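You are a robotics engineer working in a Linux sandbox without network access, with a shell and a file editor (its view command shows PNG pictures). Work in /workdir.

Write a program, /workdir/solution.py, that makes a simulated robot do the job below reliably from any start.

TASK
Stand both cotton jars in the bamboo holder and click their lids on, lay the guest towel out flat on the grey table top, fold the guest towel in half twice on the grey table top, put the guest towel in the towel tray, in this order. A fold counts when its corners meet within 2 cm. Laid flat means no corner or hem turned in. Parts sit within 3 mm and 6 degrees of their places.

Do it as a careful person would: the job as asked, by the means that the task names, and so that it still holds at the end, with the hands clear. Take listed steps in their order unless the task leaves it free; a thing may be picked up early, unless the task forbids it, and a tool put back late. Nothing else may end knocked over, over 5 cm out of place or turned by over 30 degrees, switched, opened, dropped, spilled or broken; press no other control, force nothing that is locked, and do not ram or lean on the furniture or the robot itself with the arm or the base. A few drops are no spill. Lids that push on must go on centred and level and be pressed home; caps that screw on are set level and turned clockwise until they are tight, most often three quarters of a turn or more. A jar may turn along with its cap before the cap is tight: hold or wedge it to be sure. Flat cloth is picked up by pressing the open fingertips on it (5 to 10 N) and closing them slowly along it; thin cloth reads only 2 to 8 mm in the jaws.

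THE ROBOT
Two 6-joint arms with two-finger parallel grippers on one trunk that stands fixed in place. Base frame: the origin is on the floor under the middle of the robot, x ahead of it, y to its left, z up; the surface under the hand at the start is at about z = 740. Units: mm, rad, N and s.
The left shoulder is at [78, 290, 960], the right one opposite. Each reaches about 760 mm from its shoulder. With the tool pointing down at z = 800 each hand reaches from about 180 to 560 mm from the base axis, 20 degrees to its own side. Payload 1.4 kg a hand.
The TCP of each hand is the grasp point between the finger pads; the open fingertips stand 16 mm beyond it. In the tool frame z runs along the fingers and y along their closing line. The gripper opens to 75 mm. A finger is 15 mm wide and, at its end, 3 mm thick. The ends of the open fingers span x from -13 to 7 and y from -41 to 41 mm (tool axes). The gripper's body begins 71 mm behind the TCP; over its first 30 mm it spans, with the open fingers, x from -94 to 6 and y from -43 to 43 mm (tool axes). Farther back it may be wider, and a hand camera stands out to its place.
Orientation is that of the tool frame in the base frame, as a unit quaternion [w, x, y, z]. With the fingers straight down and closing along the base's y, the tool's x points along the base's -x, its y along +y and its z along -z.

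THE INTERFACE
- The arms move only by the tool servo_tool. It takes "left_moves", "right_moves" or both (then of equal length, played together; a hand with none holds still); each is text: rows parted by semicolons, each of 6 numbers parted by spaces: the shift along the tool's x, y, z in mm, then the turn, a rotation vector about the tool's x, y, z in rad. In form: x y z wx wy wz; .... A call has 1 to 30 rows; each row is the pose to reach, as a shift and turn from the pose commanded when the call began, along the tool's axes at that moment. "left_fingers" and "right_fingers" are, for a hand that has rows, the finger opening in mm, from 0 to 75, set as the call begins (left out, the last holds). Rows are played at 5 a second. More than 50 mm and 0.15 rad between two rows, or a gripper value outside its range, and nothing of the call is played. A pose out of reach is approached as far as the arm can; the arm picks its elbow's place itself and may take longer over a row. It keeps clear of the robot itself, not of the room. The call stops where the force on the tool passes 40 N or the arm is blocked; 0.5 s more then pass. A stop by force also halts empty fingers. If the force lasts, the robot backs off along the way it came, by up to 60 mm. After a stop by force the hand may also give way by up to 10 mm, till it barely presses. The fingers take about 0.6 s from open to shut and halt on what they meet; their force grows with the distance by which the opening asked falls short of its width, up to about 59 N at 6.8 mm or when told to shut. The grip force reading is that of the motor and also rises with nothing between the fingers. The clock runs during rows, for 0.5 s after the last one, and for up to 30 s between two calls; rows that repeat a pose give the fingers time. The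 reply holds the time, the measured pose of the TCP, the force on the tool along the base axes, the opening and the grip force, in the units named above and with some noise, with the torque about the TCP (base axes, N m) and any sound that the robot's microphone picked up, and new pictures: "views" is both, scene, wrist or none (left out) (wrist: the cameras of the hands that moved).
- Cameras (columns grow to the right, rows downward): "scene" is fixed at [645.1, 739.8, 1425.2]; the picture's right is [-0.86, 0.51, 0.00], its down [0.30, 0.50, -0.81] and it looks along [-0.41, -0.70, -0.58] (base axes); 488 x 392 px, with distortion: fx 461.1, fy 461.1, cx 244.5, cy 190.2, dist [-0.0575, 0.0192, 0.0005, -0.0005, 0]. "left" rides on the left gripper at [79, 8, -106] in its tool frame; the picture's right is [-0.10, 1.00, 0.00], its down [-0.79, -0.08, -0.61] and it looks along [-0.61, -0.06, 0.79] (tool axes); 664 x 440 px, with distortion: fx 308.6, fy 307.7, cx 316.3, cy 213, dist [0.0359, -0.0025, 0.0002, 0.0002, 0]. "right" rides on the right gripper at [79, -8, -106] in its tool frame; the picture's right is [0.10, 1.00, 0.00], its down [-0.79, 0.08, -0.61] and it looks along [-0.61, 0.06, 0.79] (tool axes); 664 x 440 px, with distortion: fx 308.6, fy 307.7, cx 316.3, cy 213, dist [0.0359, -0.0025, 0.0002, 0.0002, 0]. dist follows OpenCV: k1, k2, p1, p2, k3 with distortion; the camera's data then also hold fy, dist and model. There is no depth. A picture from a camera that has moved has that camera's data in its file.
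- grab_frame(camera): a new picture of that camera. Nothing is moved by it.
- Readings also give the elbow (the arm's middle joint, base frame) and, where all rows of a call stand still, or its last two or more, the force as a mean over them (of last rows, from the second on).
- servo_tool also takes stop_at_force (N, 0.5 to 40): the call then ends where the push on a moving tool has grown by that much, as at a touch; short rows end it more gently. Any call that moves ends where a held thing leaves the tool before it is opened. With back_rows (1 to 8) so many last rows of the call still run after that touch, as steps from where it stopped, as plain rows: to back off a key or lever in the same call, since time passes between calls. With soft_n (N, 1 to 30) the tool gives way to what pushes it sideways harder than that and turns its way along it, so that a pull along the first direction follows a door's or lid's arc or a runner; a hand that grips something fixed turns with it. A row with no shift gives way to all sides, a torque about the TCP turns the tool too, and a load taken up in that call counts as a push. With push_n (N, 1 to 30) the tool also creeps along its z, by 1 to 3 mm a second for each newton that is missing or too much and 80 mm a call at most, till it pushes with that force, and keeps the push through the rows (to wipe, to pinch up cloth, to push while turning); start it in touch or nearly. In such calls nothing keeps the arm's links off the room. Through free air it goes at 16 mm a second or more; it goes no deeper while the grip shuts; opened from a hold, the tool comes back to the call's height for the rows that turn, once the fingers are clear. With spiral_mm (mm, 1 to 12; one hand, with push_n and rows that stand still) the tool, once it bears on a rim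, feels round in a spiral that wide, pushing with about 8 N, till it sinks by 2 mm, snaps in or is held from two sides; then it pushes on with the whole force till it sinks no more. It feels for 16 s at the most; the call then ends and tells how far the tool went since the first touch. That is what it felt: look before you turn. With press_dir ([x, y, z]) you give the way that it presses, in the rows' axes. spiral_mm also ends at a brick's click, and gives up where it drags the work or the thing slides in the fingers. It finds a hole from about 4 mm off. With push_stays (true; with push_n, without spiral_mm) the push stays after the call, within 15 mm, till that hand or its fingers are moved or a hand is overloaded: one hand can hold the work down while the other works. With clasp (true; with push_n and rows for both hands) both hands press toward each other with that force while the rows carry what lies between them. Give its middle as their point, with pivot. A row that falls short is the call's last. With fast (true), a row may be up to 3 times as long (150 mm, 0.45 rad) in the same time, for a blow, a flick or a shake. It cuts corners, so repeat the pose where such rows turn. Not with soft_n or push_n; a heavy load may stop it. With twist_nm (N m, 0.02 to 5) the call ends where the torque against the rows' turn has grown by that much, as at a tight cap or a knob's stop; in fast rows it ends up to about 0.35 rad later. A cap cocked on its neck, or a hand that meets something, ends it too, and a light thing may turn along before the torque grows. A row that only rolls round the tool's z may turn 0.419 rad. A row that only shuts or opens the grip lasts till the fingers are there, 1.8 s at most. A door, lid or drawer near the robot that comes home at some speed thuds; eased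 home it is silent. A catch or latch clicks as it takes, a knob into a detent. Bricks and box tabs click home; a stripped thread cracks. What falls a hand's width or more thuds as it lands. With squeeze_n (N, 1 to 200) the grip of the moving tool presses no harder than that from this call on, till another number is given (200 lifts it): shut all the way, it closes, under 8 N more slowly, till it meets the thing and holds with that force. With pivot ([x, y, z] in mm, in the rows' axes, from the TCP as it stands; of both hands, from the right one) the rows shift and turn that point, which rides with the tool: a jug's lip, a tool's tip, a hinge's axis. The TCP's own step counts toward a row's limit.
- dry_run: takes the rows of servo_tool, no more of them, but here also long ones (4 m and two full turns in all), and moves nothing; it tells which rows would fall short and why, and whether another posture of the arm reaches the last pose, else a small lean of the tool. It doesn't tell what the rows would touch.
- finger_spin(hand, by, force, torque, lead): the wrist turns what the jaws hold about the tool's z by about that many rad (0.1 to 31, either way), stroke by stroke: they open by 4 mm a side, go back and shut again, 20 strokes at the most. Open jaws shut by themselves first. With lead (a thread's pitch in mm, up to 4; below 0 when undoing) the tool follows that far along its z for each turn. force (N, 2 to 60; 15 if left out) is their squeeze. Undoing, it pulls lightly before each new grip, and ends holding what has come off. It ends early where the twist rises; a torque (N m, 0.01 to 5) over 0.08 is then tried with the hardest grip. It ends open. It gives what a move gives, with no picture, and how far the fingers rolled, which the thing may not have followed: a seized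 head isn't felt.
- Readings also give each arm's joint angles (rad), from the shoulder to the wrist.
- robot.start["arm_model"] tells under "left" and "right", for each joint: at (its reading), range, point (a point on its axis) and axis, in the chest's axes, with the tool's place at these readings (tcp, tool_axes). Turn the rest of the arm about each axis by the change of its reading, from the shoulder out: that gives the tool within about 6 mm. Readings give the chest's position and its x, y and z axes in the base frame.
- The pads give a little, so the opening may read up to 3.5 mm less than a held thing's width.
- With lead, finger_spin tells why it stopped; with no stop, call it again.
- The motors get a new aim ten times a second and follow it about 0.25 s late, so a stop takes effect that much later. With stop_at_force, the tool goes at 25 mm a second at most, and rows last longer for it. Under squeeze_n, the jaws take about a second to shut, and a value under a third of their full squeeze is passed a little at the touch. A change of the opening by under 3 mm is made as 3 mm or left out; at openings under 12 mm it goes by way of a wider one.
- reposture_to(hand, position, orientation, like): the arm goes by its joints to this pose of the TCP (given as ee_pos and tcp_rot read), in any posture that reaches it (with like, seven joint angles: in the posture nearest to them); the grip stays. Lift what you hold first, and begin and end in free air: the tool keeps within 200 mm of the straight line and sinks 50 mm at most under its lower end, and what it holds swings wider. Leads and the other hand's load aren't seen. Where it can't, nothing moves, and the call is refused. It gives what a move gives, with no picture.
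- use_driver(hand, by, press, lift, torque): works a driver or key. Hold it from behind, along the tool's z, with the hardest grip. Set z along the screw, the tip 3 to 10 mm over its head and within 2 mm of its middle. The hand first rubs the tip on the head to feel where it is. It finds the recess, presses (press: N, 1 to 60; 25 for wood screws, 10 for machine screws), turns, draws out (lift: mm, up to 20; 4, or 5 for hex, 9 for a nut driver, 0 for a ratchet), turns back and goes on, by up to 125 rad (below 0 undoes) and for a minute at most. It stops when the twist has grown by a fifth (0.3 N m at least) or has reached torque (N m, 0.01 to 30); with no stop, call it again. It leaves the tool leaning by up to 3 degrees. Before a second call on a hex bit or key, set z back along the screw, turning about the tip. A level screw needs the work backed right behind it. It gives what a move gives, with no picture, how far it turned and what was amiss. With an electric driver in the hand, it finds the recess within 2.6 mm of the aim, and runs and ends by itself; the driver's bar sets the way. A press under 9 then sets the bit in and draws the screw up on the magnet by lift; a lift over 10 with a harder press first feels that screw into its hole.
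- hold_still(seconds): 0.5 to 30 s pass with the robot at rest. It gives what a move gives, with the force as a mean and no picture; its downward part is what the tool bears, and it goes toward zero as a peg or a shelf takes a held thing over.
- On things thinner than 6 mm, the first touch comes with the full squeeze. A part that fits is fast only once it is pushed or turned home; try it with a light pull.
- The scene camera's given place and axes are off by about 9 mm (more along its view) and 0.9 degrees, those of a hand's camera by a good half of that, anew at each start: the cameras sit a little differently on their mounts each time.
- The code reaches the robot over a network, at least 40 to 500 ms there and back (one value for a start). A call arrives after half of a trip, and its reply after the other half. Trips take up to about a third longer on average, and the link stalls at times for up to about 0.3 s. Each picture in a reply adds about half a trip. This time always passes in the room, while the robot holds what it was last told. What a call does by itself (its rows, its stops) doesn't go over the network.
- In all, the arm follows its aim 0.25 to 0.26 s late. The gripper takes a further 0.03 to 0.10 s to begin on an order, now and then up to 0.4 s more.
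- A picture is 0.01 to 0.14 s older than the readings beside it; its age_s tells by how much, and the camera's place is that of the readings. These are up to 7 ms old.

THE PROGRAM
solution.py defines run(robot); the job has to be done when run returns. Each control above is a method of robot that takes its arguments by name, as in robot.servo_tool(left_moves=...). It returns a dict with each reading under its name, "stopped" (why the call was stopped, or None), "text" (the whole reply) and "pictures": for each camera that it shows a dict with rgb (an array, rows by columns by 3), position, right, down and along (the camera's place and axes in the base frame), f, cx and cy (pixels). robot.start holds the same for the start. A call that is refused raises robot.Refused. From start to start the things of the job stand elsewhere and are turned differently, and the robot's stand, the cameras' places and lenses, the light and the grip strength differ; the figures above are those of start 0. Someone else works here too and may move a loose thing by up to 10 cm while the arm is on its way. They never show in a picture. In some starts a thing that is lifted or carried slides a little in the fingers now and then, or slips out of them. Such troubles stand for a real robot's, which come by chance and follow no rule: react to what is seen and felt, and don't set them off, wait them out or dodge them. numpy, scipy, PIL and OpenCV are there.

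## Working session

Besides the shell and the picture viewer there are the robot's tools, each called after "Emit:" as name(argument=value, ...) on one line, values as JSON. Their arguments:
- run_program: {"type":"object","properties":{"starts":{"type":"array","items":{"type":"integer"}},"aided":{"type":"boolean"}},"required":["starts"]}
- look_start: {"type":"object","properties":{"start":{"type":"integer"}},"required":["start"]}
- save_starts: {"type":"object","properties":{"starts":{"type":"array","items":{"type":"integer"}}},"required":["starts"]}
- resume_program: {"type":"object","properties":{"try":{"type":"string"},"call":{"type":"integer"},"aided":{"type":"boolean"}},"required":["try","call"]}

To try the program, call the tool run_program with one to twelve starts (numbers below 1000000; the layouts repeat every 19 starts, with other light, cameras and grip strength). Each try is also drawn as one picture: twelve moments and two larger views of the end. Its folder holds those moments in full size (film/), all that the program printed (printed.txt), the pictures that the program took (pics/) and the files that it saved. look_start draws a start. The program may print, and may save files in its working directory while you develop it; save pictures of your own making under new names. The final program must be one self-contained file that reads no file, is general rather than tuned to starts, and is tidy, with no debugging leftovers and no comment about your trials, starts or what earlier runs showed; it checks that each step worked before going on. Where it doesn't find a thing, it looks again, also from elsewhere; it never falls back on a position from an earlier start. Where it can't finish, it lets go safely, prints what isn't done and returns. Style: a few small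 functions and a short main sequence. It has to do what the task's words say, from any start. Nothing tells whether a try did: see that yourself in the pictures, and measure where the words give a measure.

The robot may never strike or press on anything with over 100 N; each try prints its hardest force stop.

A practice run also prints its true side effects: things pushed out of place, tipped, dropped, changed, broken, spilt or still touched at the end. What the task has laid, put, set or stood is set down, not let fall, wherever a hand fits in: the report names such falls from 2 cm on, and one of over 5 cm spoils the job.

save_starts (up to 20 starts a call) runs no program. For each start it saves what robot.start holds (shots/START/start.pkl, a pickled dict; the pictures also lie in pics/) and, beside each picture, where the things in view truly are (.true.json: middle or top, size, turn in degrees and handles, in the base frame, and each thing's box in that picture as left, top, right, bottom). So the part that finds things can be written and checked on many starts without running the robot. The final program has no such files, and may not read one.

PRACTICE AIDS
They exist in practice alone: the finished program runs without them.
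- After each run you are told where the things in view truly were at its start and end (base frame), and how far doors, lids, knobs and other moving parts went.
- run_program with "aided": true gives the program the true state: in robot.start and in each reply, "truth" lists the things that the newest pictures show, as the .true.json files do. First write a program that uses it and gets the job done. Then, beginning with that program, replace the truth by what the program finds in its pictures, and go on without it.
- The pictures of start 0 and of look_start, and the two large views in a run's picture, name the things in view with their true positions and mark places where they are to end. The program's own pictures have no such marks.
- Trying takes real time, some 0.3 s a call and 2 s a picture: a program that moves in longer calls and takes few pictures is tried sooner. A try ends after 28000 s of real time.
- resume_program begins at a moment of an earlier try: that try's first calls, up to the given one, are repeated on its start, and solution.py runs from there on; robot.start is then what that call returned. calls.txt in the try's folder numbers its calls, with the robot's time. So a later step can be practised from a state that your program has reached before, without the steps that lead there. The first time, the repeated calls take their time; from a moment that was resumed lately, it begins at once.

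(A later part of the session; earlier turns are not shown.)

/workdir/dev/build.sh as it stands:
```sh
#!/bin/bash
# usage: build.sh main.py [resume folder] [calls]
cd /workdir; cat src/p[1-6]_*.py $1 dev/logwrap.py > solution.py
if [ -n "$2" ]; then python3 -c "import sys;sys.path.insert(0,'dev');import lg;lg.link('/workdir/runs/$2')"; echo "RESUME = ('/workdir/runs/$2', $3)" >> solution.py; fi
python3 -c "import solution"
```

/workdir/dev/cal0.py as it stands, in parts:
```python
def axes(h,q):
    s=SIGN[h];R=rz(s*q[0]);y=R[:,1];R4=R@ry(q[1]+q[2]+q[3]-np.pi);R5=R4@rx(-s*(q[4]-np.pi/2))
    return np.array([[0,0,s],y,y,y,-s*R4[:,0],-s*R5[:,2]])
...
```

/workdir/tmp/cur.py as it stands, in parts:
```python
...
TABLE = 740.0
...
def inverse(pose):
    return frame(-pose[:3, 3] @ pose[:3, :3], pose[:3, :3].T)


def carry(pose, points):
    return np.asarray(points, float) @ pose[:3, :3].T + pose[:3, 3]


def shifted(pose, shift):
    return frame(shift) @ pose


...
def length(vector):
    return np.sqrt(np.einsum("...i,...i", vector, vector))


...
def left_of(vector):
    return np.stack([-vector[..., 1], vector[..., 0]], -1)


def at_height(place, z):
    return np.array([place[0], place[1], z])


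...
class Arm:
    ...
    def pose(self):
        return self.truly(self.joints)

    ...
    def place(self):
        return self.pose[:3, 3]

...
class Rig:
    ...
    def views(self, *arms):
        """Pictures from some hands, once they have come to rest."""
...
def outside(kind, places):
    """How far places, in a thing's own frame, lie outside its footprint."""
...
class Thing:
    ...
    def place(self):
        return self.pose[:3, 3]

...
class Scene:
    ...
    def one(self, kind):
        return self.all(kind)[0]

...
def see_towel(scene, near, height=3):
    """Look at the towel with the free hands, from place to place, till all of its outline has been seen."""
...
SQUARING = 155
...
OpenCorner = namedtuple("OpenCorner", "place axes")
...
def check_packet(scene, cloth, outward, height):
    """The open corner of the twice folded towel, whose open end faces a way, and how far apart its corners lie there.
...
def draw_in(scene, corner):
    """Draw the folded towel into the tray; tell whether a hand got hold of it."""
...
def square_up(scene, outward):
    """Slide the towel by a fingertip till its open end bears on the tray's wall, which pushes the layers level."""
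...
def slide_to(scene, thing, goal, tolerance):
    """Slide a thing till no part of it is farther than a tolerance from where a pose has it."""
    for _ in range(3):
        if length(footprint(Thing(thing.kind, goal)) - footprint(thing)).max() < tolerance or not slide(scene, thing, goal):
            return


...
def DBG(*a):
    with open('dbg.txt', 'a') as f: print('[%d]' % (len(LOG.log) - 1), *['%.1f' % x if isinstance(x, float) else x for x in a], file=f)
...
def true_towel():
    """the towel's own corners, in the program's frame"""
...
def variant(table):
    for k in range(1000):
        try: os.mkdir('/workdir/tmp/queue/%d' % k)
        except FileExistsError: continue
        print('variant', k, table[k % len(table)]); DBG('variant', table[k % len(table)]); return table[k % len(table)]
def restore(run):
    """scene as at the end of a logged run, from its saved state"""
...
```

```bash
cd /workdir; sed -n 760,1015p src/p6_towel.py; cat dev/logwrap.py; cat dev/e49.py | tail -30
```

```text
    if strip is None or any(corners_apart(scene, open_corner(strip, away + side), 10) > F1_GATE for side in (-left, left)):
        return None, np.inf
    VARY("F2")
    if not fold_again(scene, strip[:2]):
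        return None, np.inf
    DBG("FOLD2")
    return check_packet(scene, see_towel(scene, strip.mean(0), 12), left, 18)


def check_packet(scene, cloth, outward, height):
    """The open corner of the twice folded towel, whose open end faces a way, and how far apart its corners lie there.

    The inner layers always show a little beyond the top one; if they seem not to, that has not been made out.
    """
    corner = open_corner(cloth.box(outward), outward - left_of(outward))
    DBG('CORNER', corner.place.round(1).tolist(), corner.axes.round(3).tolist())
    other = OpenCorner(corner.place + PACKET[1] * corner.axes[1], corner.axes * [[1], [-1]])
    if neat(cloth, outward, PACKET) is None:
        return corner, np.inf
    spread = corners_apart(scene, corner, height)
    return corner, spread if spread > 4 and (spread > MEETING or corners_apart(scene, other, height) < 30) else np.inf


def towing(scene, arm, grip, tail, way, stance):
    """The hand's pose when it draws the folded towel a way, with the towel's tail at a place; None if out of reach."""
    ahead, height, lean = stance
    turned = grip._replace(yaw=grip.yaw + way - heading(-grip.inward))
    pose = carrying(scene, arm, at_height(tail + ahead * toward(way), TABLE + height), turned)
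    return pose if pose is None else leaned(scene, arm, pose, toward(way), np.linspace(lean, 0, 4))


def into_tray(scene, arm, grip):
    """The hand's poses that draw the folded towel straight over the tray's rim, as it trails, and lay it down."""
    tray, lead = scene.one("tray"), RISE[-1][0]
    tail, way = grip.edge + TAIL * grip.inward, heading(-grip.inward)
    lengthwise = tray.pose[:2, 1] * np.sign(tray.pose[:2, 1] @ (tray.place[:2] - tail))
    steps = [(tail, way, stance) for stance in RISE]
    for hand in np.linspace(tail + lead * toward(way), tray.place[:2] + (lead - TAIL_STOP) * lengthwise, 9)[1:]:
        way = heading(hand - tail)
        tail = hand - lead * toward(way)
        steps.append((tail, way, RISE[-1]))
    poses = [towing(scene, arm, grip, *step) for step in steps + [(tail, way, stance) for stance in SINK]]
    return None if any(pose is None for pose in poses) else poses


def spine_bites(scene, corner):
    """The hand on the tray's side, with each of its best grips on the closed end of the folded towel."""
    arm, (along, across) = min(scene.rig.arms, key=lambda arm: arm.distance(scene.one("tray").place)), corner.axes
    grips = plan_bite(scene, arm, corner.place + PACKET[0] * along, PACKET[1] / 2 * across, -along, 4)
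    return [(arm, grip) for grip in itertools.islice(grips, 4)]


def plan_drag(scene, corner):
    """The hand and grip that take the folded towel by its closed end, and their way into the tray."""
    moves = (Move(grip.cost, arm, grip, into_tray(scene, arm, grip)) for arm, grip in spine_bites(scene, corner))
    return next((move for move in moves if move.goal), None)


def plan_berth(scene, corner):
    """A pose for the tray, end on to the folded towel and as nearly in line with it as can be."""
    tray, (along, across) = scene.one("tray"), corner.axes
    start = corner.place + [PACKET[0] - TAIL + RISE[-1][0], PACKET[1] / 2] @ corner.axes
    for bend, back, distance in itertools.product(sorted(np.arange(-6, 7) * 0.18, key=abs), (0, np.pi), (325, 365)):
        way = heading(along) + bend
        turning = (way - heading(tray.pose[:, 1])) % np.pi - back
        berth = frame(at_height(start + distance * toward(way), TABLE), about_z(turning) @ tray.pose[:3, :3])
        trial = scene.with_moved(tray, berth)
        if (all(scene.free_for(tray, between(tray.pose, berth, share)) for share in np.linspace(0.2, 1, 5))
                and plan_slide(scene, tray, berth) and plan_drag(trial, corner)):
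            DBG("berth", np.degrees(bend), distance, berth[:2, 3])
            return berth
    raise Failed("the tray can't be brought to the towel")


def slip_out(scene, arm, pose):
    """Let go of an edge at a pose: open with the lower finger kept still, and draw the fingers back."""
    pose = shifted(pose, 11 * pose[:3, 1] * np.sign(pose[2, 1]))
    scene.rig.move({arm: [pose]}, rest=2, fingers=32)
    scene.rig.move({arm: [backed(pose, 50), shifted(backed(pose, 70), 20 * UP)]}, step=10)


def draw_in(scene, corner):
    """Draw the folded towel into the tray; tell whether a hand got hold of it."""
    plan = plan_drag(scene, corner)
    if plan is None:
        DBG("no drag")
        return False
    _, arm, grip, way = plan
    scene.park(scene.rig.other(arm))
    if not (grasp(scene, {arm: grip}) or grasp(scene, {arm: grip})):
        return False
    DBG('leans', [int(np.degrees(np.arcsin(p[2, 1]))) for p in way], REL())
    scene.rig.move({arm: way[:-2]}, step=22)
    DBG("swung", arm.opening, REL())
    scene.rig.move({arm: way[-2:]}, step=10)
    DBG("down", arm.opening, REL())
    slip_out(scene, arm, way[-1])
    return True


def square_up(scene, outward):
    """Slide the towel by a fingertip till its open end bears on the tray's wall, which pushes the layers level."""
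    rig, tray = scene.rig, scene.one("tray")
    corner = open_corner(see_towel(scene, tray.place[:2], 18).box(outward), outward - left_of(outward))
    place = at_height(corner.place + [90, 32] @ corner.axes, TABLE + 23)
    travel = SQUARING - (corner.place - tray.place[:2]) @ outward
    DBG("square", travel, REL())
    for arm in sorted(rig.arms, key=lambda arm: arm.distance(place)):
        spin = (heading(outward) - arm.bearing(place) + np.pi / 2) % np.pi - np.pi / 2
        for tilt in CLOTH_TILTS[:12]:
            first = tips_at(place, aimed(arm.bearing(place), tilt, spin))
            last = shifted(first, at_height(travel * outward, 0))
            if possible(scene, arm, first) and possible(scene, arm, last):
                scene.park(rig.other(arm))
                scene.go({arm: shifted(first, 45 * UP)}, room=40, fingers=0, rest=1)
                rig.move({arm: [shifted(first, up * UP) for up in (16, 6, 0)]}, 12, rest=1, touching=True)
                rig.move({arm: [last]}, 6, rest=1, touching=True)
                return lift_off(scene, arm)


def put_away(scene, corner):
    """Fetch the tray, draw the folded towel in and slide the tray back; tell what check_packet tells.

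    The towel's layers would shear if it were swung round, so it is the tray that turns.
    """
    tray = scene.one("tray")
    scene.search(tray)
    stand = tray.pose
    VARY("DRAG")
    slide_to(scene, tray, plan_berth(scene, corner), 20)
    open_end = -np.sign(tray.pose[:2, 1] @ corner.axes[0])
    if not draw_in(scene, corner):
        slide_to(scene, tray, stand, 28)
        return corner, np.inf
    DBG("TRAY")
    square_up(scene, open_end * tray.pose[:2, 1])
    _, spread = check_packet(scene, see_towel(scene, tray.place[:2], 18), open_end * tray.pose[:2, 1], 24)
    slide_to(scene, tray, stand, 28)
    cloth, outward = see_towel(scene, tray.place[:2], 18), open_end * tray.pose[:2, 1]
    beyond = outside("tray", carry(inverse(tray.pose), np.insert(cloth.outline, 2, 0, -1))).max()
    DBG("beyond", beyond, "middle", carry(inverse(tray.pose), at_height(cloth.box(tray.pose[:2, 1]).mean(0), 0))[:2], REL())
    return open_corner(cloth.box(outward), outward - left_of(outward)), spread if beyond < 0 else np.inf


def do_towel(scene):
    """Flatten and fold the towel and put it in the tray, beginning anew wherever a step comes out wrong.

    The first results have to be within the measure by a margin, since it is only read to a few millimetres.
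    """
    make_room(scene)
    heap = scene.one("towel")
    scene.things.remove(heap)
    near, corner = heap.place[:2], None
    for margin in np.linspace(3, 0, TRIES):
        station = find_station(scene)
        corner, spread = fold_twice(scene, station, lay_flat(scene, station, near, corner))
        if corner is not None and (spread < MEETING - margin / 2 or not margin or ALWAYS and spread < 27):
            corner, spread_in_tray = put_away(scene, corner)
            if max(spread, spread_in_tray + margin) < MEETING and ENOUGH():
                return
        near = station.middle
    raise Failed("the towel would not fold neatly")


# ---------------------------------------------------------------- making room

# The towel is folded best before the robot's middle, so the tray has to keep to the right of this.
TRAY_SIDE = -240
SHIFTS = [at_height(distance * toward(angle), 0) for distance in range(20, 321, 15) for angle in np.arange(18) * np.pi / 9]


def footprint(thing):
    steps = np.linspace(-0.5, 0.5, 9)
    return carry(thing.pose, np.array(list(itertools.product(steps, steps, [0]))) * (*KINDS[thing.kind].size, 0))


def handles(scene, thing, goal, arm, tilt):
    """The ways, with their openings, in which a hand brings the tray to a pose by its rim, or the holder by a jar."""
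    course = [between(thing.pose, goal, share) @ inverse(thing.pose) for share in np.linspace(0, 1, 7)]
    if thing.kind == "tray":
        rims = carry(thing.pose, [(112, 0, 14), (-112, 0, 14)])
        poses = [tips_at(rim, aimed(heading(rim - thing.place) + spin, tilt)) for rim in rims for spin in (np.pi / 2, -np.pi / 2)]
        return [([change @ pose for change in course], 30) for pose in poses]
    places = [place for place in pockets(scene)
              if length(carry(course[-1], place) - place) > 0.9 * length(goal[:3, 3] - thing.place)]
    return [([hand_on(JARS[0], carry(change, place), arm.bearing(place) + swerve, tilt) for change in course], 68)
            for swerve in (0, 0.4, -0.4, 0.8, -0.8) for place in places]


def plan_slide(scene, thing, goal):
    """The most upright way to slide the tray or the holder toward a pose: the hand, its poses and its opening."""
    for tilt, arm in itertools.product(TILTS, sorted(scene.rig.arms, key=lambda arm: arm.distance(thing.place))):
        for way, opening in handles(scene, thing, goal, arm, tilt):
            held = [one for one in scene.things if outside(one.kind, carry(inverse(one.pose), way[0][:3, 3])) < 12]
            poses = [backed(end, back) for end in (way[0], way[-1]) for back in (0, 45, 90)] + way[1:-1]
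            if all(arm.slack(pose) > 0.1 and scene.room(arm, pose, opening, held if k < 3 else scene.things) > 8
                   for k, pose in enumerate(poses)):
                return arm, way, opening
    return None


def slide(scene, thing, goal):
    """Slide the tray or the holder along the table toward a pose, and measure it; tell whether a hand got at it."""
    rig, plan = scene.rig, plan_slide(scene, thing, goal)
    if plan is None:
        return False
    arm, way, opening = plan
    DBG("slide", thing.kind, twist_of(inverse(thing.pose) @ goal)[[0, 1, 5]] * [1, 1, 57.3], arm.name, np.degrees(np.arccos(-way[0][2, 2])))
    scene.park(rig.other(arm))
    scene.go({arm: backed(way[0], 90)}, room=40, fingers=opening)
    if not rig.move({arm: [backed(way[0], back) for back in (45, 20, 8, 3, 0)]}, 12):
        rig.stay([arm], 6, fingers=0, squeeze_n=SQUEEZE)
        rig.move({arm: way[1:]}, step=6, rest=1)
        scene.moved(thing, upright(arm.pose @ inverse(way[0]) @ thing.pose, TABLE))
        rig.stay([arm], 4, fingers=opening)
    rig.move({arm: [backed(arm.pose, 45), backed(arm.pose, 90)]}, 20)
    scene.search(thing)
    DBG("slid", twist_of(inverse(goal) @ thing.pose)[[0, 1, 5]] * [1, 1, 57.3], NEWS())
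    return True


def slide_to(scene, thing, goal, tolerance):
    """Slide a thing till no part of it is farther than a tolerance from where a pose has it."""
    for _ in range(3):
        if length(footprint(Thing(thing.kind, goal)) - footprint(thing)).max() < tolerance or not slide(scene, thing, goal):
            return


def slide_clear(scene, thing, clear):
    """Slide a thing the shortest free way, till a measure of its footprint's room is met."""
    own = [thing] + scene.all(*LOOSE)
    for _ in range(3):
        points = footprint(thing)
        if clear(points) > -15:
            return
        room, margin = min(15, scene.gap(points, own)), min(130, scene.inside_table(points).min())
        if not any(slide(scene, thing, shifted(thing.pose, shift)) for shift in SHIFTS if clear(points + shift) > 0
                   and scene.inside_table(points + shift).min() >= margin and scene.gap(points + shift, own) >= room):
            return


def make_room(scene):
    """Draw the tray aside and out from under the robot's platform, and the holder off the place for the towel."""
    slide_clear(scene, scene.one("tray"),
                lambda points: min(scene.stand_gap(points + 88 * UP) - 10, TRAY_SIDE - points[:, 1].max()))
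    station = find_station(scene, holder_yields=True)
    slide_clear(scene, scene.one("holder"), lambda points: clearance(station, points) - 42)


def put_back(scene, thing, home):
    """See that the tray or the holder stands where it belongs, and slide it back if not."""
    scene.search(thing)
    slide_to(scene, thing, home, 28)
    off = twist_of(inverse(home) @ thing.pose)
    if length(off[:2]) > 45 or abs(off[5]) > 0.48:
        raise Failed("the %s would not slide" % thing.kind)


# ---------------------------------------------------------------- DEV ONLY
import pickle, time, traceback, os, glob
np.set_printoptions(precision=1, suppress=True, linewidth=200)
def _load(folder):
    L = pickle.load(open(folder + '/log.pkl', 'rb'))
    return L
def _pics(folder, r):
    r = dict(r)
    if r.get('pictures'):
        r['pictures'] = {k: dict(v, rgb=cv2.imread('%s/pics/%s' % (folder, v['file']))[..., ::-1].copy()) for k, v in r['pictures'].items()}
    return r
class Logged:
    def __init__(s, robot, folder=None, upto=0):
        s.robot = robot; s.log = []; s.n = 0; s.folder = folder; s.old = _load(folder)[:upto + 1] if folder else []
        s.Refused = robot.Refused if robot else ValueError; s.t0 = time.time()
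        s.start = _pics(folder, s.old[0][2]) if folder else robot.start
        s.keep('start', {}, s.start)
    def keep(s, name, k, r):
        r = dict(r); s.last = r
        if r.get('pictures'):
            if len(s.log) < len(s.old): r['pictures'] = s.old[len(s.log)][2]['pictures']
            else:
                r['pictures'] = {c: dict({a: b for a, b in p.items() if a != 'rgb'}, sum=int(p['rgb'][::7, ::7].sum())) for c, p in r['pictures'].items()}
        s.log.append((name, k, r))
    def __getattr__(s, name):
        def call(**k):
            if len(s.log) < len(s.old): r = _pics(s.folder, s.old[len(s.log)][2])
            elif s.robot is None: raise KeyboardInterrupt
            else: r = getattr(s.robot, name)(**k)
            s.keep(name, k, r); return r
        return call
    def save(s): pickle.dump(s.log, open('log.pkl', 'wb'))
_run = run
def run(robot):
    global LOG
    LOG = Logged(robot, *RESUME)
    try: _run(LOG)
    except Exception as e: open('err.txt', 'w').write(traceback.format_exc()); print(repr(e)[:100], [f.name for f in traceback.extract_tb(e.__traceback__)][2:8])
    finally: LOG.save(); 'SCENE' in globals() and save_state(); print('calls', len(LOG.log), 'clock', LOG.last.get('clock'), 'real %.0f' % (time.time() - LOG.t0))
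RESUME = ()
def DBG(*a):
    with open('dbg.txt', 'a') as f: print('[%d]' % (len(LOG.log) - 1), *['%.1f' % x if isinstance(x, float) else x for x in a], file=f)
def NEWS():
    r = LOG.last
    return {k: r[k] for k in r if k not in LOG.start and k not in ('truth',) and 'mean force' not in k and 'joints allow' not in k and 'so far' not in k} or ''
def true_towel():
    """the towel's own corners, in the program's frame"""
    seen = dict(SEEN)
    for _, _, r in LOG.log:
        for t in r.get('truth') or []: seen[t['name']] = t
    if 'guest towel' not in seen or 'towel tray' not in seen or 'bamboo holder' not in seen: return None
    A = np.array([seen[n]['centre'][:2] for n in ('bamboo holder', 'towel tray')]); B = np.array([SCENE.one(k).place[:2] for k in ('holder', 'tray')])
    R = about_z(heading(B[1] - B[0]) - heading(A[1] - A[0]))
    return (np.array(seen['guest towel']['own_corners']) - np.r_[A.mean(0), 0]) @ R.T + np.r_[B.mean(0), 0], seen['guest towel']['lies_open']
def TRUE(*arms):
    t = true_towel()
    if t is None: return ''
    return ' '.join([str(t[0].round().astype(int).tolist()).replace(' ', ''), str(t[1])] + ['%s%s' % (a.name[0], str(fingertips(a.pose).round().astype(int).tolist()).replace(' ', '')) for a in arms])
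def SHOW(views, cloth):
    g = cloth.grid; tot = 0; w = 1e-6
    for v in views:
        im = []
        for c in range(3):
            x, s = v.from_above(v.picture['rgb'][..., c] / v.arm.white[c], g, TABLE + 2); im.append(x)
        tot = tot + np.dstack(im) * s[..., None] ** 8; w = w + s[..., None] ** 8
    im = np.ascontiguousarray(np.clip(tot / w * 210, 0, 255).astype(np.uint8)[..., ::-1])
    for p, h in zip(cloth.outline, cloth.hidden): im[tuple(g.index(p).round().astype(int).clip(0, len(im) - 1)[::-1])] = (255, 0, 255) if h else (0, 0, 0)
    im = np.ascontiguousarray(im.swapaxes(0, 1)[::-1, ::-1])
    px = lambda p: (len(im) - 1 - g.index(p)[::-1]).round().astype(int).tolist()
    for c in cloth.corners:
        cv2.line(im, px(c.place), px(c.place + 45 * c.inward), (0, 255, 255), 1); cv2.putText(im, '%.1f' % c.flaw, px(c.place - 25 * c.inward), 0, 0.4, (0, 0, 0))
    t = true_towel()
    if t:
        for k, p in enumerate(t[0]): cv2.circle(im, px(p), 2, (0, 0, 255), -1); cv2.putText(im, str(k), px(p + 6), 0, 0.4, (0, 0, 255))
    cv2.imwrite('top_%03d.png' % (len(LOG.log) - 1), im)
    DBG('seen', len(views), 'views', TRUE())
def variant(table):
    for k in range(1000):
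        try: os.mkdir('/workdir/tmp/queue/%d' % k)
        except FileExistsError: continue
        print('variant', k, table[k % len(table)]); DBG('variant', table[k % len(table)]); return table[k % len(table)]
def restore(run):
    """scene as at the end of a logged run, from its saved state"""
    global SCENE
    st = pickle.load(open('/workdir/runs/%s/state.pkl' % run, 'rb'))
    rig = Rig(LOG); SCENE = Scene(rig)
    for a, d in zip(rig.arms, st['arms']): a.errors, a.mount, a.white = d
    for k, p, s in st['things']: t = Thing(k, p); t.seat = s; SCENE.things.append(t)
    global SEEN; SEEN = st['truth']
    return rig, SCENE
SEEN = {}
def save_state(path='state.pkl'):
    seen = dict(SEEN)
    for _, _, r in LOG.log:
        for t in r.get('truth') or []: seen[t['name']] = t
    pickle.dump(dict(arms=[(a.errors, a.mount, a.white) for a in SCENE.rig.arms], things=[(t.kind, t.pose, t.seat) for t in SCENE.things], truth=seen), open(path, 'wb'))
def SNAP(tag, *arms):
    r = LOG.grab_frame(camera='scene')
    p = r['pictures']['scene']
    cv2.imwrite('snap_%03d_%s.png' % (len(LOG.log) - 1, tag), p['rgb'][..., ::-1])
    DBG(tag, TRUE(*arms))
def REL(away=None):
    t = true_towel()
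    if t is None: return ''
    T = t[0]; o = T[np.argmin(T[:, 2])]
    d = lambda a, b: int(round(length((T[a] - T[b])[:2])))
    return 'REL %s short %d %d long %d %d diag %d %d open %.2f' % (str([[int(round(v)) for v in (p - [o[0], o[1], 740])] for p in T]).replace(' ', ''), d(0, 1), d(2, 3), d(1, 2), d(0, 3), d(0, 2), d(1, 3), t[1])
def HANG():
    t = true_towel()
    if t is None: return ''
    T = t[0]; top = np.argsort(-T[:, 2])[:2]
    return 'lengths %s' % [int(length(T[k] - T[k ^ 1])) for k in sorted(top, key=lambda k: -T[k, 1])]
class TimeUp(Failed): pass
BUDGET, AGAIN = globals().get('BUDGET', 1e9), globals().get('AGAIN_', 0)
def LIMIT():
    if time.time() - LOG.t0 > BUDGET: raise TimeUp
def ENOUGH():
    DBG('SUCCESS'); return time.time() - LOG.t0 > AGAIN
def snap(tag, arm):
    if not SNAPS: return
    r = LOG.grab_frame(camera=arm.name)
    cv2.imwrite('snap_%03d_%s.png' % (len(LOG.log), tag), r['pictures'][arm.name]['rgb'][..., ::-1])
SNAPS = True
def view_from(scene, place, direction, distance=250):
    best = None
    for arm in scene.rig.arms:
        for swerve in np.radians(np.arange(-105, 106, 15)):
            pose = scene.viewpoint(arm, place, distance, swerve)
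            if pose is not None:
                off = unit((pose @ arm.mount)[:3, 3] - place)
                score = off @ unit(at_height(direction, 1.6))
                if best is None or score > best[0]: best = score, arm, pose, off
    if best is None: return None
    _, arm, pose, off = best
    scene.park(scene.rig.other(arm))
    v = scene.look({arm: pose}, room=60, fingers=75)[0]
    DBG('CLOSE', arm.name, 'place', place, 'dir', 100 * direction, 'off', 100 * off, 'cam', twist_of(v.camera).round(5).tolist(), TRUE())
    return v
def CLOSE(corner):
    DBG('CORNER', corner.place.round(1).tolist(), corner.axes.round(3).tolist())
    view_from(SCENE, at_height(corner.place + [25, 25] @ corner.axes, TABLE + 12), np.array([1e-3, 0]), 255)
    view_from(SCENE, at_height(corner.place + [140, 70] @ corner.axes, TABLE + 12), np.array([1e-3, 0]), 290)
ALWAYS = False
def SEEN_CORNER(view, corner, height, tips):
    t = true_towel()
    rec = dict(call=len(LOG.log) - 1, arm=view.arm.name, cam=view.camera, place=corner.place, axes=corner.axes, height=height, tips=tips, true=t and t[0])
    with open('corners.pkl', 'ab') as f: pickle.dump(rec, f)

_init = Scene.__init__
def _scene_init(self, rig):
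    global SCENE
    _init(self, rig); SCENE = self
Scene.__init__ = _scene_init
VARYING = globals().get('VARYING', False)
def pick(name, table):
    os.makedirs('/workdir/tmp/queue/' + name, exist_ok=True)
    for k in range(1000):
        try: os.mkdir('/workdir/tmp/queue/%s/%d' % (name, k))
        except FileExistsError: continue
        DBG('variant', name, *table[k % len(table)]); return table[k % len(table)]
def VARY(name):
    global SECOND, DRAG_STEP
    if not VARYING: return
    if name == 'F2':
        bite, squeeze, high = pick(name, [(24, 22, 0), (29, 59, 0), (24, 59, 1), (29, 22, 1), (24, 59, 0), (29, 22, 0), (24, 22, 1), (29, 59, 1)])
        BITES[2] = (bite, 7.5, [42, 29, 17, 0] if bite == 24 else [47, 33, 20, 0], 0.46, 7, squeeze, 11)
        SECOND = SECOND._replace(stages=SECOND.stages[:2] + [[(24, 60), (-4, 24)] if high else [(34, 50), (-4, 24)]])
    else:
        bite, squeeze, DRAG_STEP = pick(name, [(35, 22, 12), (44, 59, 12), (35, 59, 22), (44, 22, 22), (44, 59, 22), (35, 59, 12), (44, 22, 12), (35, 22, 22)])
        BITES[4] = (bite, 13, [56, 43, 31, 22, 0] if bite == 35 else [64, 50, 37, 25, 0], 0.66, 8, squeeze, 14)
ALWAYS = VARYING
def attempt(scene, what, step, *details):
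    """Do a step and tell whether it worked; if it can't be done, let go safely and say so."""
    troubles = (Failed, scene.rig.robot.Refused)
    try:
        step(scene, *details)
        return True
    except troubles as trouble:
        print("Not done: %s (%s)." % (what, trouble))
        with suppress(*troubles):
            let_go_safely(scene)
        return False


def run(robot):
    scene = Scene(Rig(robot))
    if not attempt(scene, "all of the job", Scene.survey):
        return
    homes = {thing: thing.pose for thing in scene.all("tray", "holder")}
    done = (attempt(scene, "the jars, their lids and the towel", fill_holder, JARS)
            and attempt(scene, "the lids and the towel", fill_holder, ("lid",))
            and attempt(scene, "the towel", do_towel))
    for thing, home in homes.items():
        done &= attempt(scene, "putting the %s back" % thing.kind, put_back, thing, home)
    if attempt(scene, "taking the hands clear", Scene.park, *scene.rig.arms) and done:
        print("The job is done.")

BUDGET = 3000
AGAIN_ = 2200
VARYING = True
F1_GATE = 22
```

```bash
cd /workdir; cat > dev/e51.py <<'E'
def Q(tag, axes, arm=None):
    T = true_towel()[0]; T = T[ORDER]
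    P = -(T - T[0])[1:, :2] @ axes.T
    tray = SCENE.one('tray')
    DBG('Q %-8s' % tag, str(P.round().astype(int).tolist()).replace(' ', '').replace('],[', ' ')[2:-2], 'z', (T[:, 2] - TABLE).round(), 'max %.0f' % length(T[:, None, :2] - T[:, :2]).max(),
        'out', ((T[:, :2] - tray.place[:2]) @ -axes[0]).round())
def run(robot):
    global ORDER, SQUARING
    rig, scene = restore('st140'); V = variant(VARIANTS); tray = scene.one('tray'); SQUARING = V['sq']
    corner = OpenCorner(np.array([487.7, 118.0]), np.array([[-0.019, -1.0], [-1.0, 0.019]])); ORDER = np.argsort(true_towel()[0][:, 2])
    stand = shifted(tray.pose, at_height(np.array([388, -475]) - tray.place[:2], 0))
    open_end = -np.sign(tray.pose[:2, 1] @ corner.axes[0])
    ax = lambda: np.array([-open_end * tray.pose[:2, 1], left_of(open_end * tray.pose[:2, 1])])
    Q('before', ax())
    draw_in(scene, corner); Q('dragged', ax())
    square_up(scene, open_end * tray.pose[:2, 1]); Q('squared', ax())
    _, spread = check_packet(scene, see_towel(scene, tray.place[:2], 18), open_end * tray.pose[:2, 1], 24); DBG('spread', spread)
    Q('seen', ax())
    if V.get('back'):
        slide_to(scene, tray, stand, 28)
        cloth, outward = see_towel(scene, tray.place[:2], 18), open_end * tray.pose[:2, 1]
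        beyond = outside("tray", carry(inverse(tray.pose), np.insert(cloth.outline, 2, 0, -1))).max()
        DBG("beyond", beyond); Q('back', ax())
        rig.robot.hold_still(seconds=15); rig.views(*rig.arms); Q('later', ax())
VARIANTS = [dict(sq=155, back=1), dict(sq=150), dict(sq=160)]
E
rm -rf tmp/queue; mkdir tmp/queue; dev/build.sh dev/e51.py; ls runs | tail -5
```

```text
105_start140
106_start140
107_start140
108_start140
st140
```

Emit:
resume_program(try="103_start140", call=213, aided=true)

```text
start 140: the program ran to its end; ended at 670 s after 43 calls; force stops 0; side effects: gt tray was pushed out of place; picture: runs/109_start140/film.png
truly, at the start (base frame, mm): bamboo holder middle [596.0, 190.0, 750.0], turned 65.0 degrees; cotton bud jar middle [530.0, 389.0, 775.0], turned -25.0 degrees; cotton pad jar middle [336.0, 105.0, 775.0], turned 154.0 degrees; bamboo lid middle [249.0, 41.0, 754.0], turned -154.0 degrees; bamboo lid middle [331.0, 231.0, 754.0], turned 178.0 degrees; guest towel middle [413.0, -127.0, 757.0], its own corners [[357.0, -146.0, 743.0], [448.0, -235.0, 743.0], [534.0, 9.0, 743.0], [287.0, -106.0, 770.0]], 36% lying open; grey table top top [538.0, -100.0, 740.0], turned -90.0 degrees; tray top [388.0, -475.0, 746.0], turned -90.0 degrees; towel tray middle [388.0, -475.0, 752.0], turned -90.0 degrees
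truly, at the end (base frame, mm): bamboo holder middle [659.0, 195.0, 750.0], turned 97.0 degrees; cotton bud jar middle [665.0, 153.0, 783.0], turned -51.0 degrees; cotton pad jar middle [654.0, 238.0, 783.0], turned -147.0 degrees; bamboo lid middle [665.0, 153.0, 826.0], turned -86.0 degrees; bamboo lid middle [654.0, 238.0, 826.0], turned -109.0 degrees; guest towel middle [387.0, -437.0, 758.0], its own corners [[443.0, -328.0, 749.0], [436.0, -326.0, 756.0], [435.0, -326.0, 764.0], [444.0, -340.0, 773.0]], 27% lying open; grey table top top [538.0, -100.0, 740.0], turned -90.0 degrees; tray top [391.0, -461.0, 746.0], turned -3.0 degrees; towel tray middle [391.0, -461.0, 752.0], turned -3.0 degrees
variant 0 {'sq': 155, 'back': 1}
calls 44 clock 669.8 real 153
```

```bash
cd /workdir; d=$(ls -td runs/*/ | head -1); echo $d; cat $d/dbg.txt | cut -c1-220 | grep -v "seen . views"; cat src/p4_scene.py
```

```text
runs/109_start140/
[0] variant {'sq': 155, 'back': 1}
[0] Q before   6,-9 10,-6 -9,-2 z [ 3. 10. 16. 27.] max 19 out [439. 446. 449. 430.]
[2] aim right [ 2.8 -4. ] corner [483.7 -94. ]
[9] lifted right tilt 13 rest 2 op 7.8 [[474,105,743],[466,112,750],[468,115,757],[472,95,767]] 0.25 r[404,-67,769]
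[9] leans [37, 28, 28, 28, 28, 28, 28, 28, 28, 28, 37, 37] REL [[0,0,3],[-8,7,10],[-6,10,17],[-2,-10,27]] short 11 20 long 4 10 diag 12 18 open 0.25
[10] swung 7.8 REL [[0,0,9],[-8,3,16],[-9,7,24],[-1,-11,33]] short 9 20 long 4 11 diag 11 16 open 0.20
[11] down 7.8 REL [[0,0,9],[-8,2,16],[-8,6,24],[-2,-14,33]] short 8 21 long 4 14 diag 10 17 open 0.25
[13] Q dragged  1,-8 5,-8 -13,0 z [ 9. 16. 24. 33.] max 20 out [119. 121. 125. 106.]
[15] square 26.8 REL [[0,0,9],[-8,2,16],[-8,6,24],[-1,-13,33]] short 8 20 long 4 13 diag 10 17 open 0.26
[20] released [[456,-194,749],[449,-191,756],[448,-191,764],[456,-206,773]] 0.26
[20] Q squared  2,-7 1,-8 -12,1 z [ 9. 16. 24. 33.] max 16 out [137. 139. 139. 125.]
[22] CORNER [463.0, -185.1] [[0.127, -0.992], [-0.992, -0.127]]
[22] box [[306.0, -205.0], [463.0, -185.0], [333.0, -418.0], [490.0, -398.0]] [214.6 158.1] fill 0.95 REL [[0,0,9],[-7,2,16],[-8,2,24],[0,-12,33]] short 7 16 long 1 12 diag 8 16 open 0.26
[25] APART 14.57738 [[20, 8], [6, 14], [10, 8], [10, 8]]
[27] APART 9.513149 [[20, -2], [11, -2], [13, -4], [13, -4]]
[27] spread 14.57738
[27] Q seen     2,-7 1,-8 -12,1 z [ 9. 16. 24. 33.] max 16 out [137. 139. 139. 125.]
[27] slide tray [  0.7 148.7   0. ] right 0.0
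[36] slid [ 6.5 -1.2 -1.5] 
[41] beyond -8.9
[41] Q back     1,-7 1,-8 -12,2 z [ 9. 16. 24. 33.] max 17 out [142. 143. 143. 130.]
[43] Q later    1,-7 1,-8 -12,2 z [ 9. 16. 24. 33.] max 17 out [142. 143. 143. 130.]


# ---------------------------------------------------------------- the things on the table

class Thing:
    """A thing of some kind; its pose has the origin in the middle of its foot. Its seat is its pocket's number."""

    def __init__(self, kind, pose, seat=None):
        self.kind, self.pose, self.seat = kind, pose, seat

    @property
    def place(self):
        return self.pose[:3, 3]

    @property
    def body(self):
        return carry(self.pose, drum(JAR_RADIUS + 2, (0, KINDS[self.kind].height)))


Sighting = namedtuple("Sighting", "arm joints thing fit")
SIGHTING_NOISE = np.array([0.4, 0.4, 0.4, 0.0015, 0.0015, 0.0015])


def adjust(arms, sightings, rounds=8):
    """Fit the arms' errors and the things' places to all sightings; tell each sighting's misfit."""
    things = list(dict.fromkeys(s.thing for s in sightings))
    postures = {id(s.joints): (s.arm, s.joints, s.arm.load(s.joints)) for s in sightings}
    whiten = np.array([np.linalg.inv(np.linalg.cholesky(np.eye(6) + s.fit.gain * SIGHTING_NOISE**2 @ s.fit.gain.T))
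                       for s in sightings])
    count = len(USUAL_ERRORS)
    scale = np.r_[ERROR_SPREAD, 100, 100, 1]
    columns = np.array([np.r_[count * arms.index(s.arm) + np.arange(count),
                              2 * count + 3 * things.index(s.thing) + np.arange(3)] for s in sightings])

    def slide(step):
        return nudge([step[0], step[1], 0, 0, 0, step[2]])

    def misfits(change):
        cameras = {key: inverse(arm.truly(joints, arm.errors + change[:count], load) @ arm.mount)
                   for key, (arm, joints, load) in postures.items()}
        moved = slide(change[count:])
        twists = [twist_of(inverse(s.fit.seen) @ cameras[id(s.joints)] @ s.thing.pose @ moved) for s in sightings]
        raw = [s.fit.gain @ twist - s.fit.offset for s, twist in zip(sightings, twists)]
        return np.einsum("nij,nj->ni", whiten, raw)

    for _ in range(rounds):
        misfit = misfits(0 * scale)
        slopes = np.stack([(misfits(1e-4 * change) - misfit) / 1e-4 for change in np.diag(scale)], -1)
        weight = 1 / np.hypot(1, length(misfit) / max(4, 2 * np.median(length(misfit))))
        design = np.zeros((len(sightings), 6, 2 * count + 3 * len(things)))
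        np.put_along_axis(design, columns[:, None].repeat(6, 1), slopes * weight[:, None, None], 2)
        design = design.reshape(-1, design.shape[2])
        drift = np.r_[np.ravel([(arm.errors - USUAL_ERRORS) / ERROR_SPREAD for arm in arms]), [0] * 3 * len(things)]
        step = -np.linalg.solve(design.T @ design + np.eye(len(drift)),
                                design.T @ (misfit * weight[:, None]).ravel() + drift)
        for arm, change in zip(arms, step[:2 * count].reshape(2, -1)):
            arm.errors = arm.errors + change * ERROR_SPREAD
        for thing, change in zip(things, step[2 * count:].reshape(-1, 3)):
            thing.pose = thing.pose @ slide(change * scale[count:] * [1, 1, len(KINDS[thing.kind].size) - 1])
    return length(misfits(0 * scale))


def convincing(found, shown=0.6, matched=0.6):
    return found is not None and found.shown >= shown and found.matched >= matched


def first_sightings(views, kind):
    """Sightings of a thing that there is one of, each view on its own, before the arms are fitted."""
    finds = []
    for view in views:
        score, pose = spot([view], kind, view.arm.foot, 800)[0]
        found = fit(view, kind, pose, 10, ROUGHLY) if score > 0.45 else None
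        if convincing(found):
            finds.append((view, pose, found))
    if not finds:
        return []
    middle = min((pose for _, pose, _ in finds), key=lambda p: sum(length(p - q)[:2].sum() for _, q, _ in finds))
    thing, sightings = Thing(kind, middle), []
    for view, pose, found in finds:
        if pose[:3, 0] @ middle[:3, 0] < 0:
            found = fit(view, kind, pose @ frame(rotation=about_z(np.pi)), 10, ROUGHLY)
        if found and length(pose[:2, 3] - middle[:2, 3]) < 130 and abs(pose[:3, 0] @ middle[:3, 0]) > 0.9:
            sightings.append(Sighting(view.arm, view.joints, thing, found))
    return sightings


# Where the hands look from at first: degrees inward, distance, height, degrees of tilt and of spin.
SURVEY = [(-70, 200, 985, -5, 0), (-30, 190, 975, -10, 0), (-15, 330, 1120, 35, 100), (0, 190, 975, -10, 0),
          (10, 330, 990, 5, 0), (15, 300, 920, 10, 35), (25, 330, 1120, 35, -100), (38, 330, 1000, 5, 0),
          (48, 210, 975, -10, 0)]
NEEDED = {"table": 1, "holder": 1, "tray": 1, "lid": 2, "green jar": 1, "white jar": 1}
PLATFORM, PLATFORM_HALF = np.array([50, 0, 828]), np.array([118, 437, 33])
PLATFORM_POINTS = PLATFORM + PLATFORM_HALF * list(itertools.product(np.linspace(-1, 1, 17), np.linspace(-1, 1, 60), (-1, 1)))


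def hand_points(opening):
    """Points on the fingers, the gripper's body and the camera, in the tool's frame."""
    finger = np.vstack([FINGER, [[-20, 45, -12], [6, 62, -72], [-45, 55, -72]]]) - [0, (75 - opening) / 2, 0]
    finger = np.vstack([finger, (finger + np.roll(finger, 1, 0)) / 2])
    body = np.array(list(itertools.product((-94, -60, -27, 6), (-43, 0, 43), (-71, -105, -150))))
    camera = np.array(list(itertools.product((40, 65, 93), (-22, 22), (-96, -125))))
    return np.vstack([finger, finger * [1, -1, 1], body, camera])


class Scene:
    """What is known of the things on the table, and moves that keep clear of them."""

    def __init__(self, rig):
        self.rig, self.things, self.sightings, self.barred = rig, [], [], []

    def all(self, *kinds):
        return [thing for thing in self.things if thing.kind in kinds]

    def one(self, kind):
        return self.all(kind)[0]

    def inside_table(self, places):
        return -outside("table", carry(inverse(self.one("table").pose), np.insert(places[..., :2], 2, 0, -1)))

    def stand_gap(self, points):
        """The least distance of some points from the robot's platform and from the feet of its arms."""
        gaps = [(abs(points - PLATFORM) - PLATFORM_HALF).max(1)]
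        gaps += [np.maximum(length((points - arm.foot)[:, :2]) - 66, abs(points[:, 2] - 930) - 80) for arm in self.rig.arms]
        return np.min(gaps)

    def gap(self, points, ignore=()):
        """The least distance of some points from the things and from the robot's stand."""
        gaps = [self.stand_gap(points)]
        for thing in self.things:
            if thing.kind != "table" and thing not in ignore:
                local = carry(inverse(thing.pose), points)
                gaps.append(np.maximum(outside(thing.kind, local), local[:, 2] - KINDS[thing.kind].height).min())
        return min(gaps)

    def free_for(self, thing, pose):
        """Whether a thing has room at a pose; the back of the table, where stores stand, is left alone."""
        table, points = self.one("table"), footprint(Thing(thing.kind, pose))
        back = table.pose[:3, 1] * np.sign(table.pose[:3, 1] @ table.place)
        return (self.inside_table(points).min() > 0 and ((points - table.place) @ back).max() < 180
                and self.gap(points, [thing]) > 15)

    def with_moved(self, thing, pose):
        """A copy of the scene for planning, with one thing at another pose."""
        scene = copy.copy(self)
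        scene.things = [Thing(one.kind, pose) if one is thing else one for one in self.things]
        return scene

    def room(self, arm, pose, opening=None, ignore=()):
        """The least distance of a hand, and of what it holds, from anything.

        The robot keeps its own distance from its stand, and goes by its readings for that.
        """
        points = hand_points(arm.opening if opening is None else opening)
        as_read = self.stand_gap(carry(arm.built(pose), points)) - 2
        if arm.held:
            points = np.vstack([points, carry(arm.held.pose, drum(JAR_RADIUS, (0, 20))[::4])])
        points = carry(pose, points)
        return min(as_read, self.gap(points, ignore), points[:, 2].min() - TABLE)

    def way(self, arm, goal, room=12):
        """The lowest way to a pose that has room, or else the one with most room: up, across and down."""
        start, best = arm.aim, (-np.inf, None)
        room = min(room, max(12, min(self.room(arm, start), self.room(arm, goal)) - 5))
        for level in np.arange(min(start[2, 3], goal[2, 3]), max(start[2, 3], goal[2, 3], 980) + 12, 12):
            across = [raised(start, level)] + arm.swing(raised(start, level), raised(goal, level))
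            halves = [between(a, b, 0.5) for a, b in zip(across, across[1:])]
            least = min(min(self.room(arm, pose), 1000 * arm.slack(pose)) for pose in across[1:-1] + halves)
            if least >= room:
                return across + [goal]
            best = max(best, (least, across), key=by_first)
        return best[1] + [goal]

    def go(self, goals, room=12, **options):
        return self.rig.move({arm: self.way(arm, goal, room) for arm, goal in goals.items()}, **options)

    def look(self, goals, room=40, **options):
        self.go(goals, room, rest=1, **options)
        return self.rig.views(*goals)

    def park(self, *arms):
        goals = {arm: arm.polar(-0.3, 240, 980) for arm in arms}
        goals = {arm: goal for arm, goal in goals.items() if length(arm.place - goal[:3, 3]) > 30}
        if goals:
            self.go(goals, room=40)

    def viewpoint(self, arm, place, distance, swerve=0.0):
        """The steepest pose from which a hand's camera sees a place well clear of the fingers."""
        ahead = arm.mount[:3, 3] + distance * np.array([-0.29, 0, 0.957])
        for tilt, closer in itertools.product(np.radians(np.arange(-15, 55, 5)), (1, 0.87)):
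            rotation = aimed(arm.bearing(place) + swerve, tilt)
            pose = frame(place - rotation @ (ahead * [1, 1, closer]), rotation)
            if arm.slack(pose) > 0.06 and self.room(arm, pose, 75) > 25 and pose[2, 3] > TABLE + 125:
                return pose
        return None

    def view_of(self, arm, place, distance, swerve=0.0):
        """A list with one hand's view of a place, the other being parked; it is empty if that is out of reach."""
        pose = self.viewpoint(arm, place, distance, swerve)
        if pose is None:
            return []
        self.park(self.rig.other(arm))
        return self.look({arm: pose})

    def bare(self, view, thing):
        """A view without what may hide a thing: jars and lids, or the robot's platform."""
        if thing.kind == "holder":
            return view.without([one.body if one.seat is None else carry(thing.pose @ inverse(self.one("holder").pose), one.body)
                                 for one in self.all(*LOOSE)])
        return view if thing.kind == "table" else view.without([PLATFORM_POINTS])

    def sight(self, views, reach):
        """Fit each thing in each view, from where it is thought to be."""
        sightings = []
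        for view, thing in itertools.product(views, [thing for thing in self.all(*NEEDED) if thing.seat is None]):
            found = fit(self.bare(view, thing), thing.kind, thing.pose, reach, ROUGHLY)
            if convincing(found, 0.45 if len(KINDS[thing.kind].size) == 1 else 0.05, 0.5):
                sightings.append(Sighting(view.arm, view.joints, thing, found))
        return sightings

    def discover(self, views, kind):
        """Add the things of a kind that are still missing and that the views bear out."""
        for score, pose in spot(views, kind, (350, 0), 720, count=5):
            thing = Thing(kind, pose)
            if len(self.all(kind)) == NEEDED[kind] or score < (0.2 if kind == "table" else 0.4):
                break
            if kind == "table":
                self.things.append(thing)
            elif self.inside_table(thing.place) > 0 and self.gap(thing.place[None], self.all("towel")) > 10:
                for view in views:
                    found = fit(self.bare(view, thing), kind, pose, 24 if kind == "tray" else 6, ROUGHLY)
                    if convincing(found, 0.35):
                        self.things.append(Thing(kind, upright(view.camera @ found.seen, TABLE)) if kind == "tray" else thing)
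                        break

    def missing(self):
        return [kind for kind, count in NEEDED.items() if len(self.all(kind)) < count]

    def learn(self, views, reach):
        """Look for what is missing, and fit arms and things to the views anew."""
        for kind in self.missing():
            self.discover(views, kind)
        self.sightings = self.sight(views, reach)
        adjust(self.rig.arms, self.sightings, 5)

    def least_seen(self, views):
        """The place on the table, within an arm's reach, of which the views show least."""
        grid = Grid((350, 0), 720, 20)
        seen = np.max([view.from_above(view.clear, grid, TABLE + 50)[1] for view in views], 0)
        near = np.min([length(grid.places - arm.foot[:2]) for arm in self.rig.arms], 0) < 700
        open_top = (self.inside_table(grid.places) > 20) & (abs(grid.places - PLATFORM[:2]) > PLATFORM_HALF[:2] + 20).any(-1)
        lack = cv2.blur(near * open_top * np.maximum(0, 0.6 - seen), (7, 7))
        return at_height(grid.places[np.unravel_index(lack.argmax(), lack.shape)], TABLE + 30)

    def survey(self):
        """Look round and find the things; each arm sees holder and tray if it can, which ties the two together."""
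        arms, views = self.rig.arms, []
        for posts in zip(SURVEY[::-1], SURVEY):
            views += self.look({arm: arm.polar(np.radians(p[0]), p[1], p[2], *np.radians(p[3:]))
                                for arm, p in zip(arms, posts)})
        for arm in arms:
            pictures = [view.picture for view in views if view.arm is arm]
            arm.white = table_white(pictures)
            fit_mount(arm, pictures)
        seen = self.calibrate(views)
        for arm, thing in itertools.product(arms, self.all("holder", "tray")):
            if seen.count((arm, thing.kind)) < 2:
                views += self.view_of(arm, thing.place, 400)
        self.calibrate(views)
        for _ in range(6):
            if self.missing():
                place = self.least_seen(views)
                views += self.view_of(min(arms, key=lambda arm: arm.distance(place)), place, 380)
                self.learn(views, 5)
        if self.missing():
            raise Failed("found no " + " and no ".join(self.missing()))

    def calibrate(self, views):
        """Fit arms and things to some views, from coarse to fine; tell which arm has seen which landmark well."""
        arms, self.things = self.rig.arms, []
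        for arm in arms:
            arm.errors = USUAL_ERRORS.copy()
        rough = first_sightings(views, "holder") + first_sightings(views, "tray")
        if rough:
            adjust(arms, rough)
        self.discover(views, "table")
        if not self.things:
            raise Failed("found no table")
        for reach in (20, 12):
            adjust(arms, rough + self.sight(views, reach), 5)
        for reach in (8, 4):
            self.learn(views, reach)
        grid = Grid((350, 0), 500, 10)
        heap = cv2.blur(evidence(views, "teal", grid, TABLE + 15), (17, 17)) - length(grid.places) / 2000
        self.things.append(Thing("towel", frame(at_height(grid.places.reshape(-1, 2)[heap.argmax()], TABLE))))
        return [(sighting.arm, sighting.thing.kind) for sighting in rough]

    def moved(self, thing, pose):
        """Note a thing's new pose, with what stands on it; the sightings made so far keep the old ones."""
        change = pose @ inverse(thing.pose)
        riders = [other for other in self.things if other.place[2] > thing.place[2] + 1
                  and outside(thing.kind, carry(inverse(thing.pose), other.place)) < 0]
        for one in [thing] + riders:
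            before = copy.copy(one)
            self.sightings = [s._replace(thing=before) if s.thing is one else s for s in self.sightings]
            one.pose = change @ one.pose

    def footings(self, view, thing):
        """The poses that look like a thing's own from a view: a loose one may have dropped onto the holder or a jar."""
        if thing.kind not in LOOSE or thing.seat is not None:
            return [thing.pose]
        holder, ray = self.one("holder"), thing.place + UP * KINDS[thing.kind].height / 2 - view.camera[:3, 3]
        sunk = POCKET_FLOOR + (JAR_HEIGHT - LID_PLUG) * (thing.kind == "lid")
        poses = [shifted(thing.pose, ray * (TABLE + z - thing.place[2]) / ray[2]) for z in (0, HOLDER_TOP, sunk)]
        on_top, in_seat = (carry(inverse(holder.pose), pose[:3, 3]) for pose in poses[1:])
        borne = [True, outside("holder", on_top) < 8, length(abs(in_seat[:2]) - [POCKET_SPACING, 0]) < 10]
        return list(itertools.compress(poses, borne))

    def swings(self, holder):
        """The poses that the holder may have swung to about one of its pockets, as when it is drawn by a jar."""
        return [holder.pose @ frame([x, 0, 0], about_z(angle)) @ frame([-x, 0, 0])
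                for x in (-POCKET_SPACING, POCKET_SPACING) for angle in np.arange(-1.2, 1.25, 0.1)]

    def measure(self, view, thing, shown=0.2, guesses=None):
        """A thing's pose as one view shows it, if it is about where it was, or at one of some poses."""
        best = (0, None)
        for guess in guesses or self.footings(view, thing):
            found = fit(self.bare(view, Thing(thing.kind, guess)), thing.kind, guess, 8)
            if convincing(found, shown, {"white jar": 0.38, "green jar": 0.45}.get(thing.kind, 0.6)):
                pose = upright(view.camera @ found.seen, guess[2, 3])
                best = max(best, (found.matched, frame(pose[:3, 3]) if thing.kind in LOOSE else pose), key=by_first)
        return best[1]

    def refind(self, view, thing, near=None):
        """Measure a thing anew, also if someone has moved it; tell how far off it was (None: not found)."""
        before = thing.place
        pose = self.measure(view, thing)
        if pose is None and thing.kind == "holder":
            pose = self.measure(view, thing, 0.3, self.swings(thing))
        if pose is None:
            others = [other.place for other in self.all(thing.kind) if other is not thing]
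            for score, guess in spot([view], thing.kind, before if near is None else near, 150, before[2], count=2):
                if pose is None and score > 0.3 and all(length(guess[:2, 3] - p[:2]) > 25 for p in others):
                    if guess[:3, 0] @ thing.pose[:3, 0] < 0:
                        guess = guess @ frame(rotation=about_z(np.pi))
                    pose = self.measure(view, Thing(thing.kind, guess, thing.seat), 0.4)
        if pose is None:
            return None
        if length(twist_of(inverse(thing.pose) @ pose) * [1, 1, 1, 0, 0, 80 * (thing.kind == "holder")]) > 4:
            self.moved(thing, pose)
        self.sightings += self.sight([view], 5)
        adjust(self.rig.arms, self.sightings, 2)
        pose = self.measure(view, thing)
        thing.pose = thing.pose if pose is None else pose
        return length(thing.place - before)

    def search(self, thing, also=()):
        """Look for a thing from above, where it was and at other places, from one side after the other."""
        for swerve, place in itertools.product((0, 0.7, -0.7), [thing.place, *also]):
            place = at_height(place, thing.place[2] + KINDS[thing.kind].height / 2)
            arms = sorted(self.rig.arms, key=lambda arm: (arm.held is not None, arm.distance(place)))
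            for view in self.view_of(arms[0], place, 360, swerve) or self.view_of(arms[1], place, 360, swerve):
                if self.refind(view, thing, place) is not None:
                    return view
        raise Failed("the %s is not to be found" % thing.kind)
```

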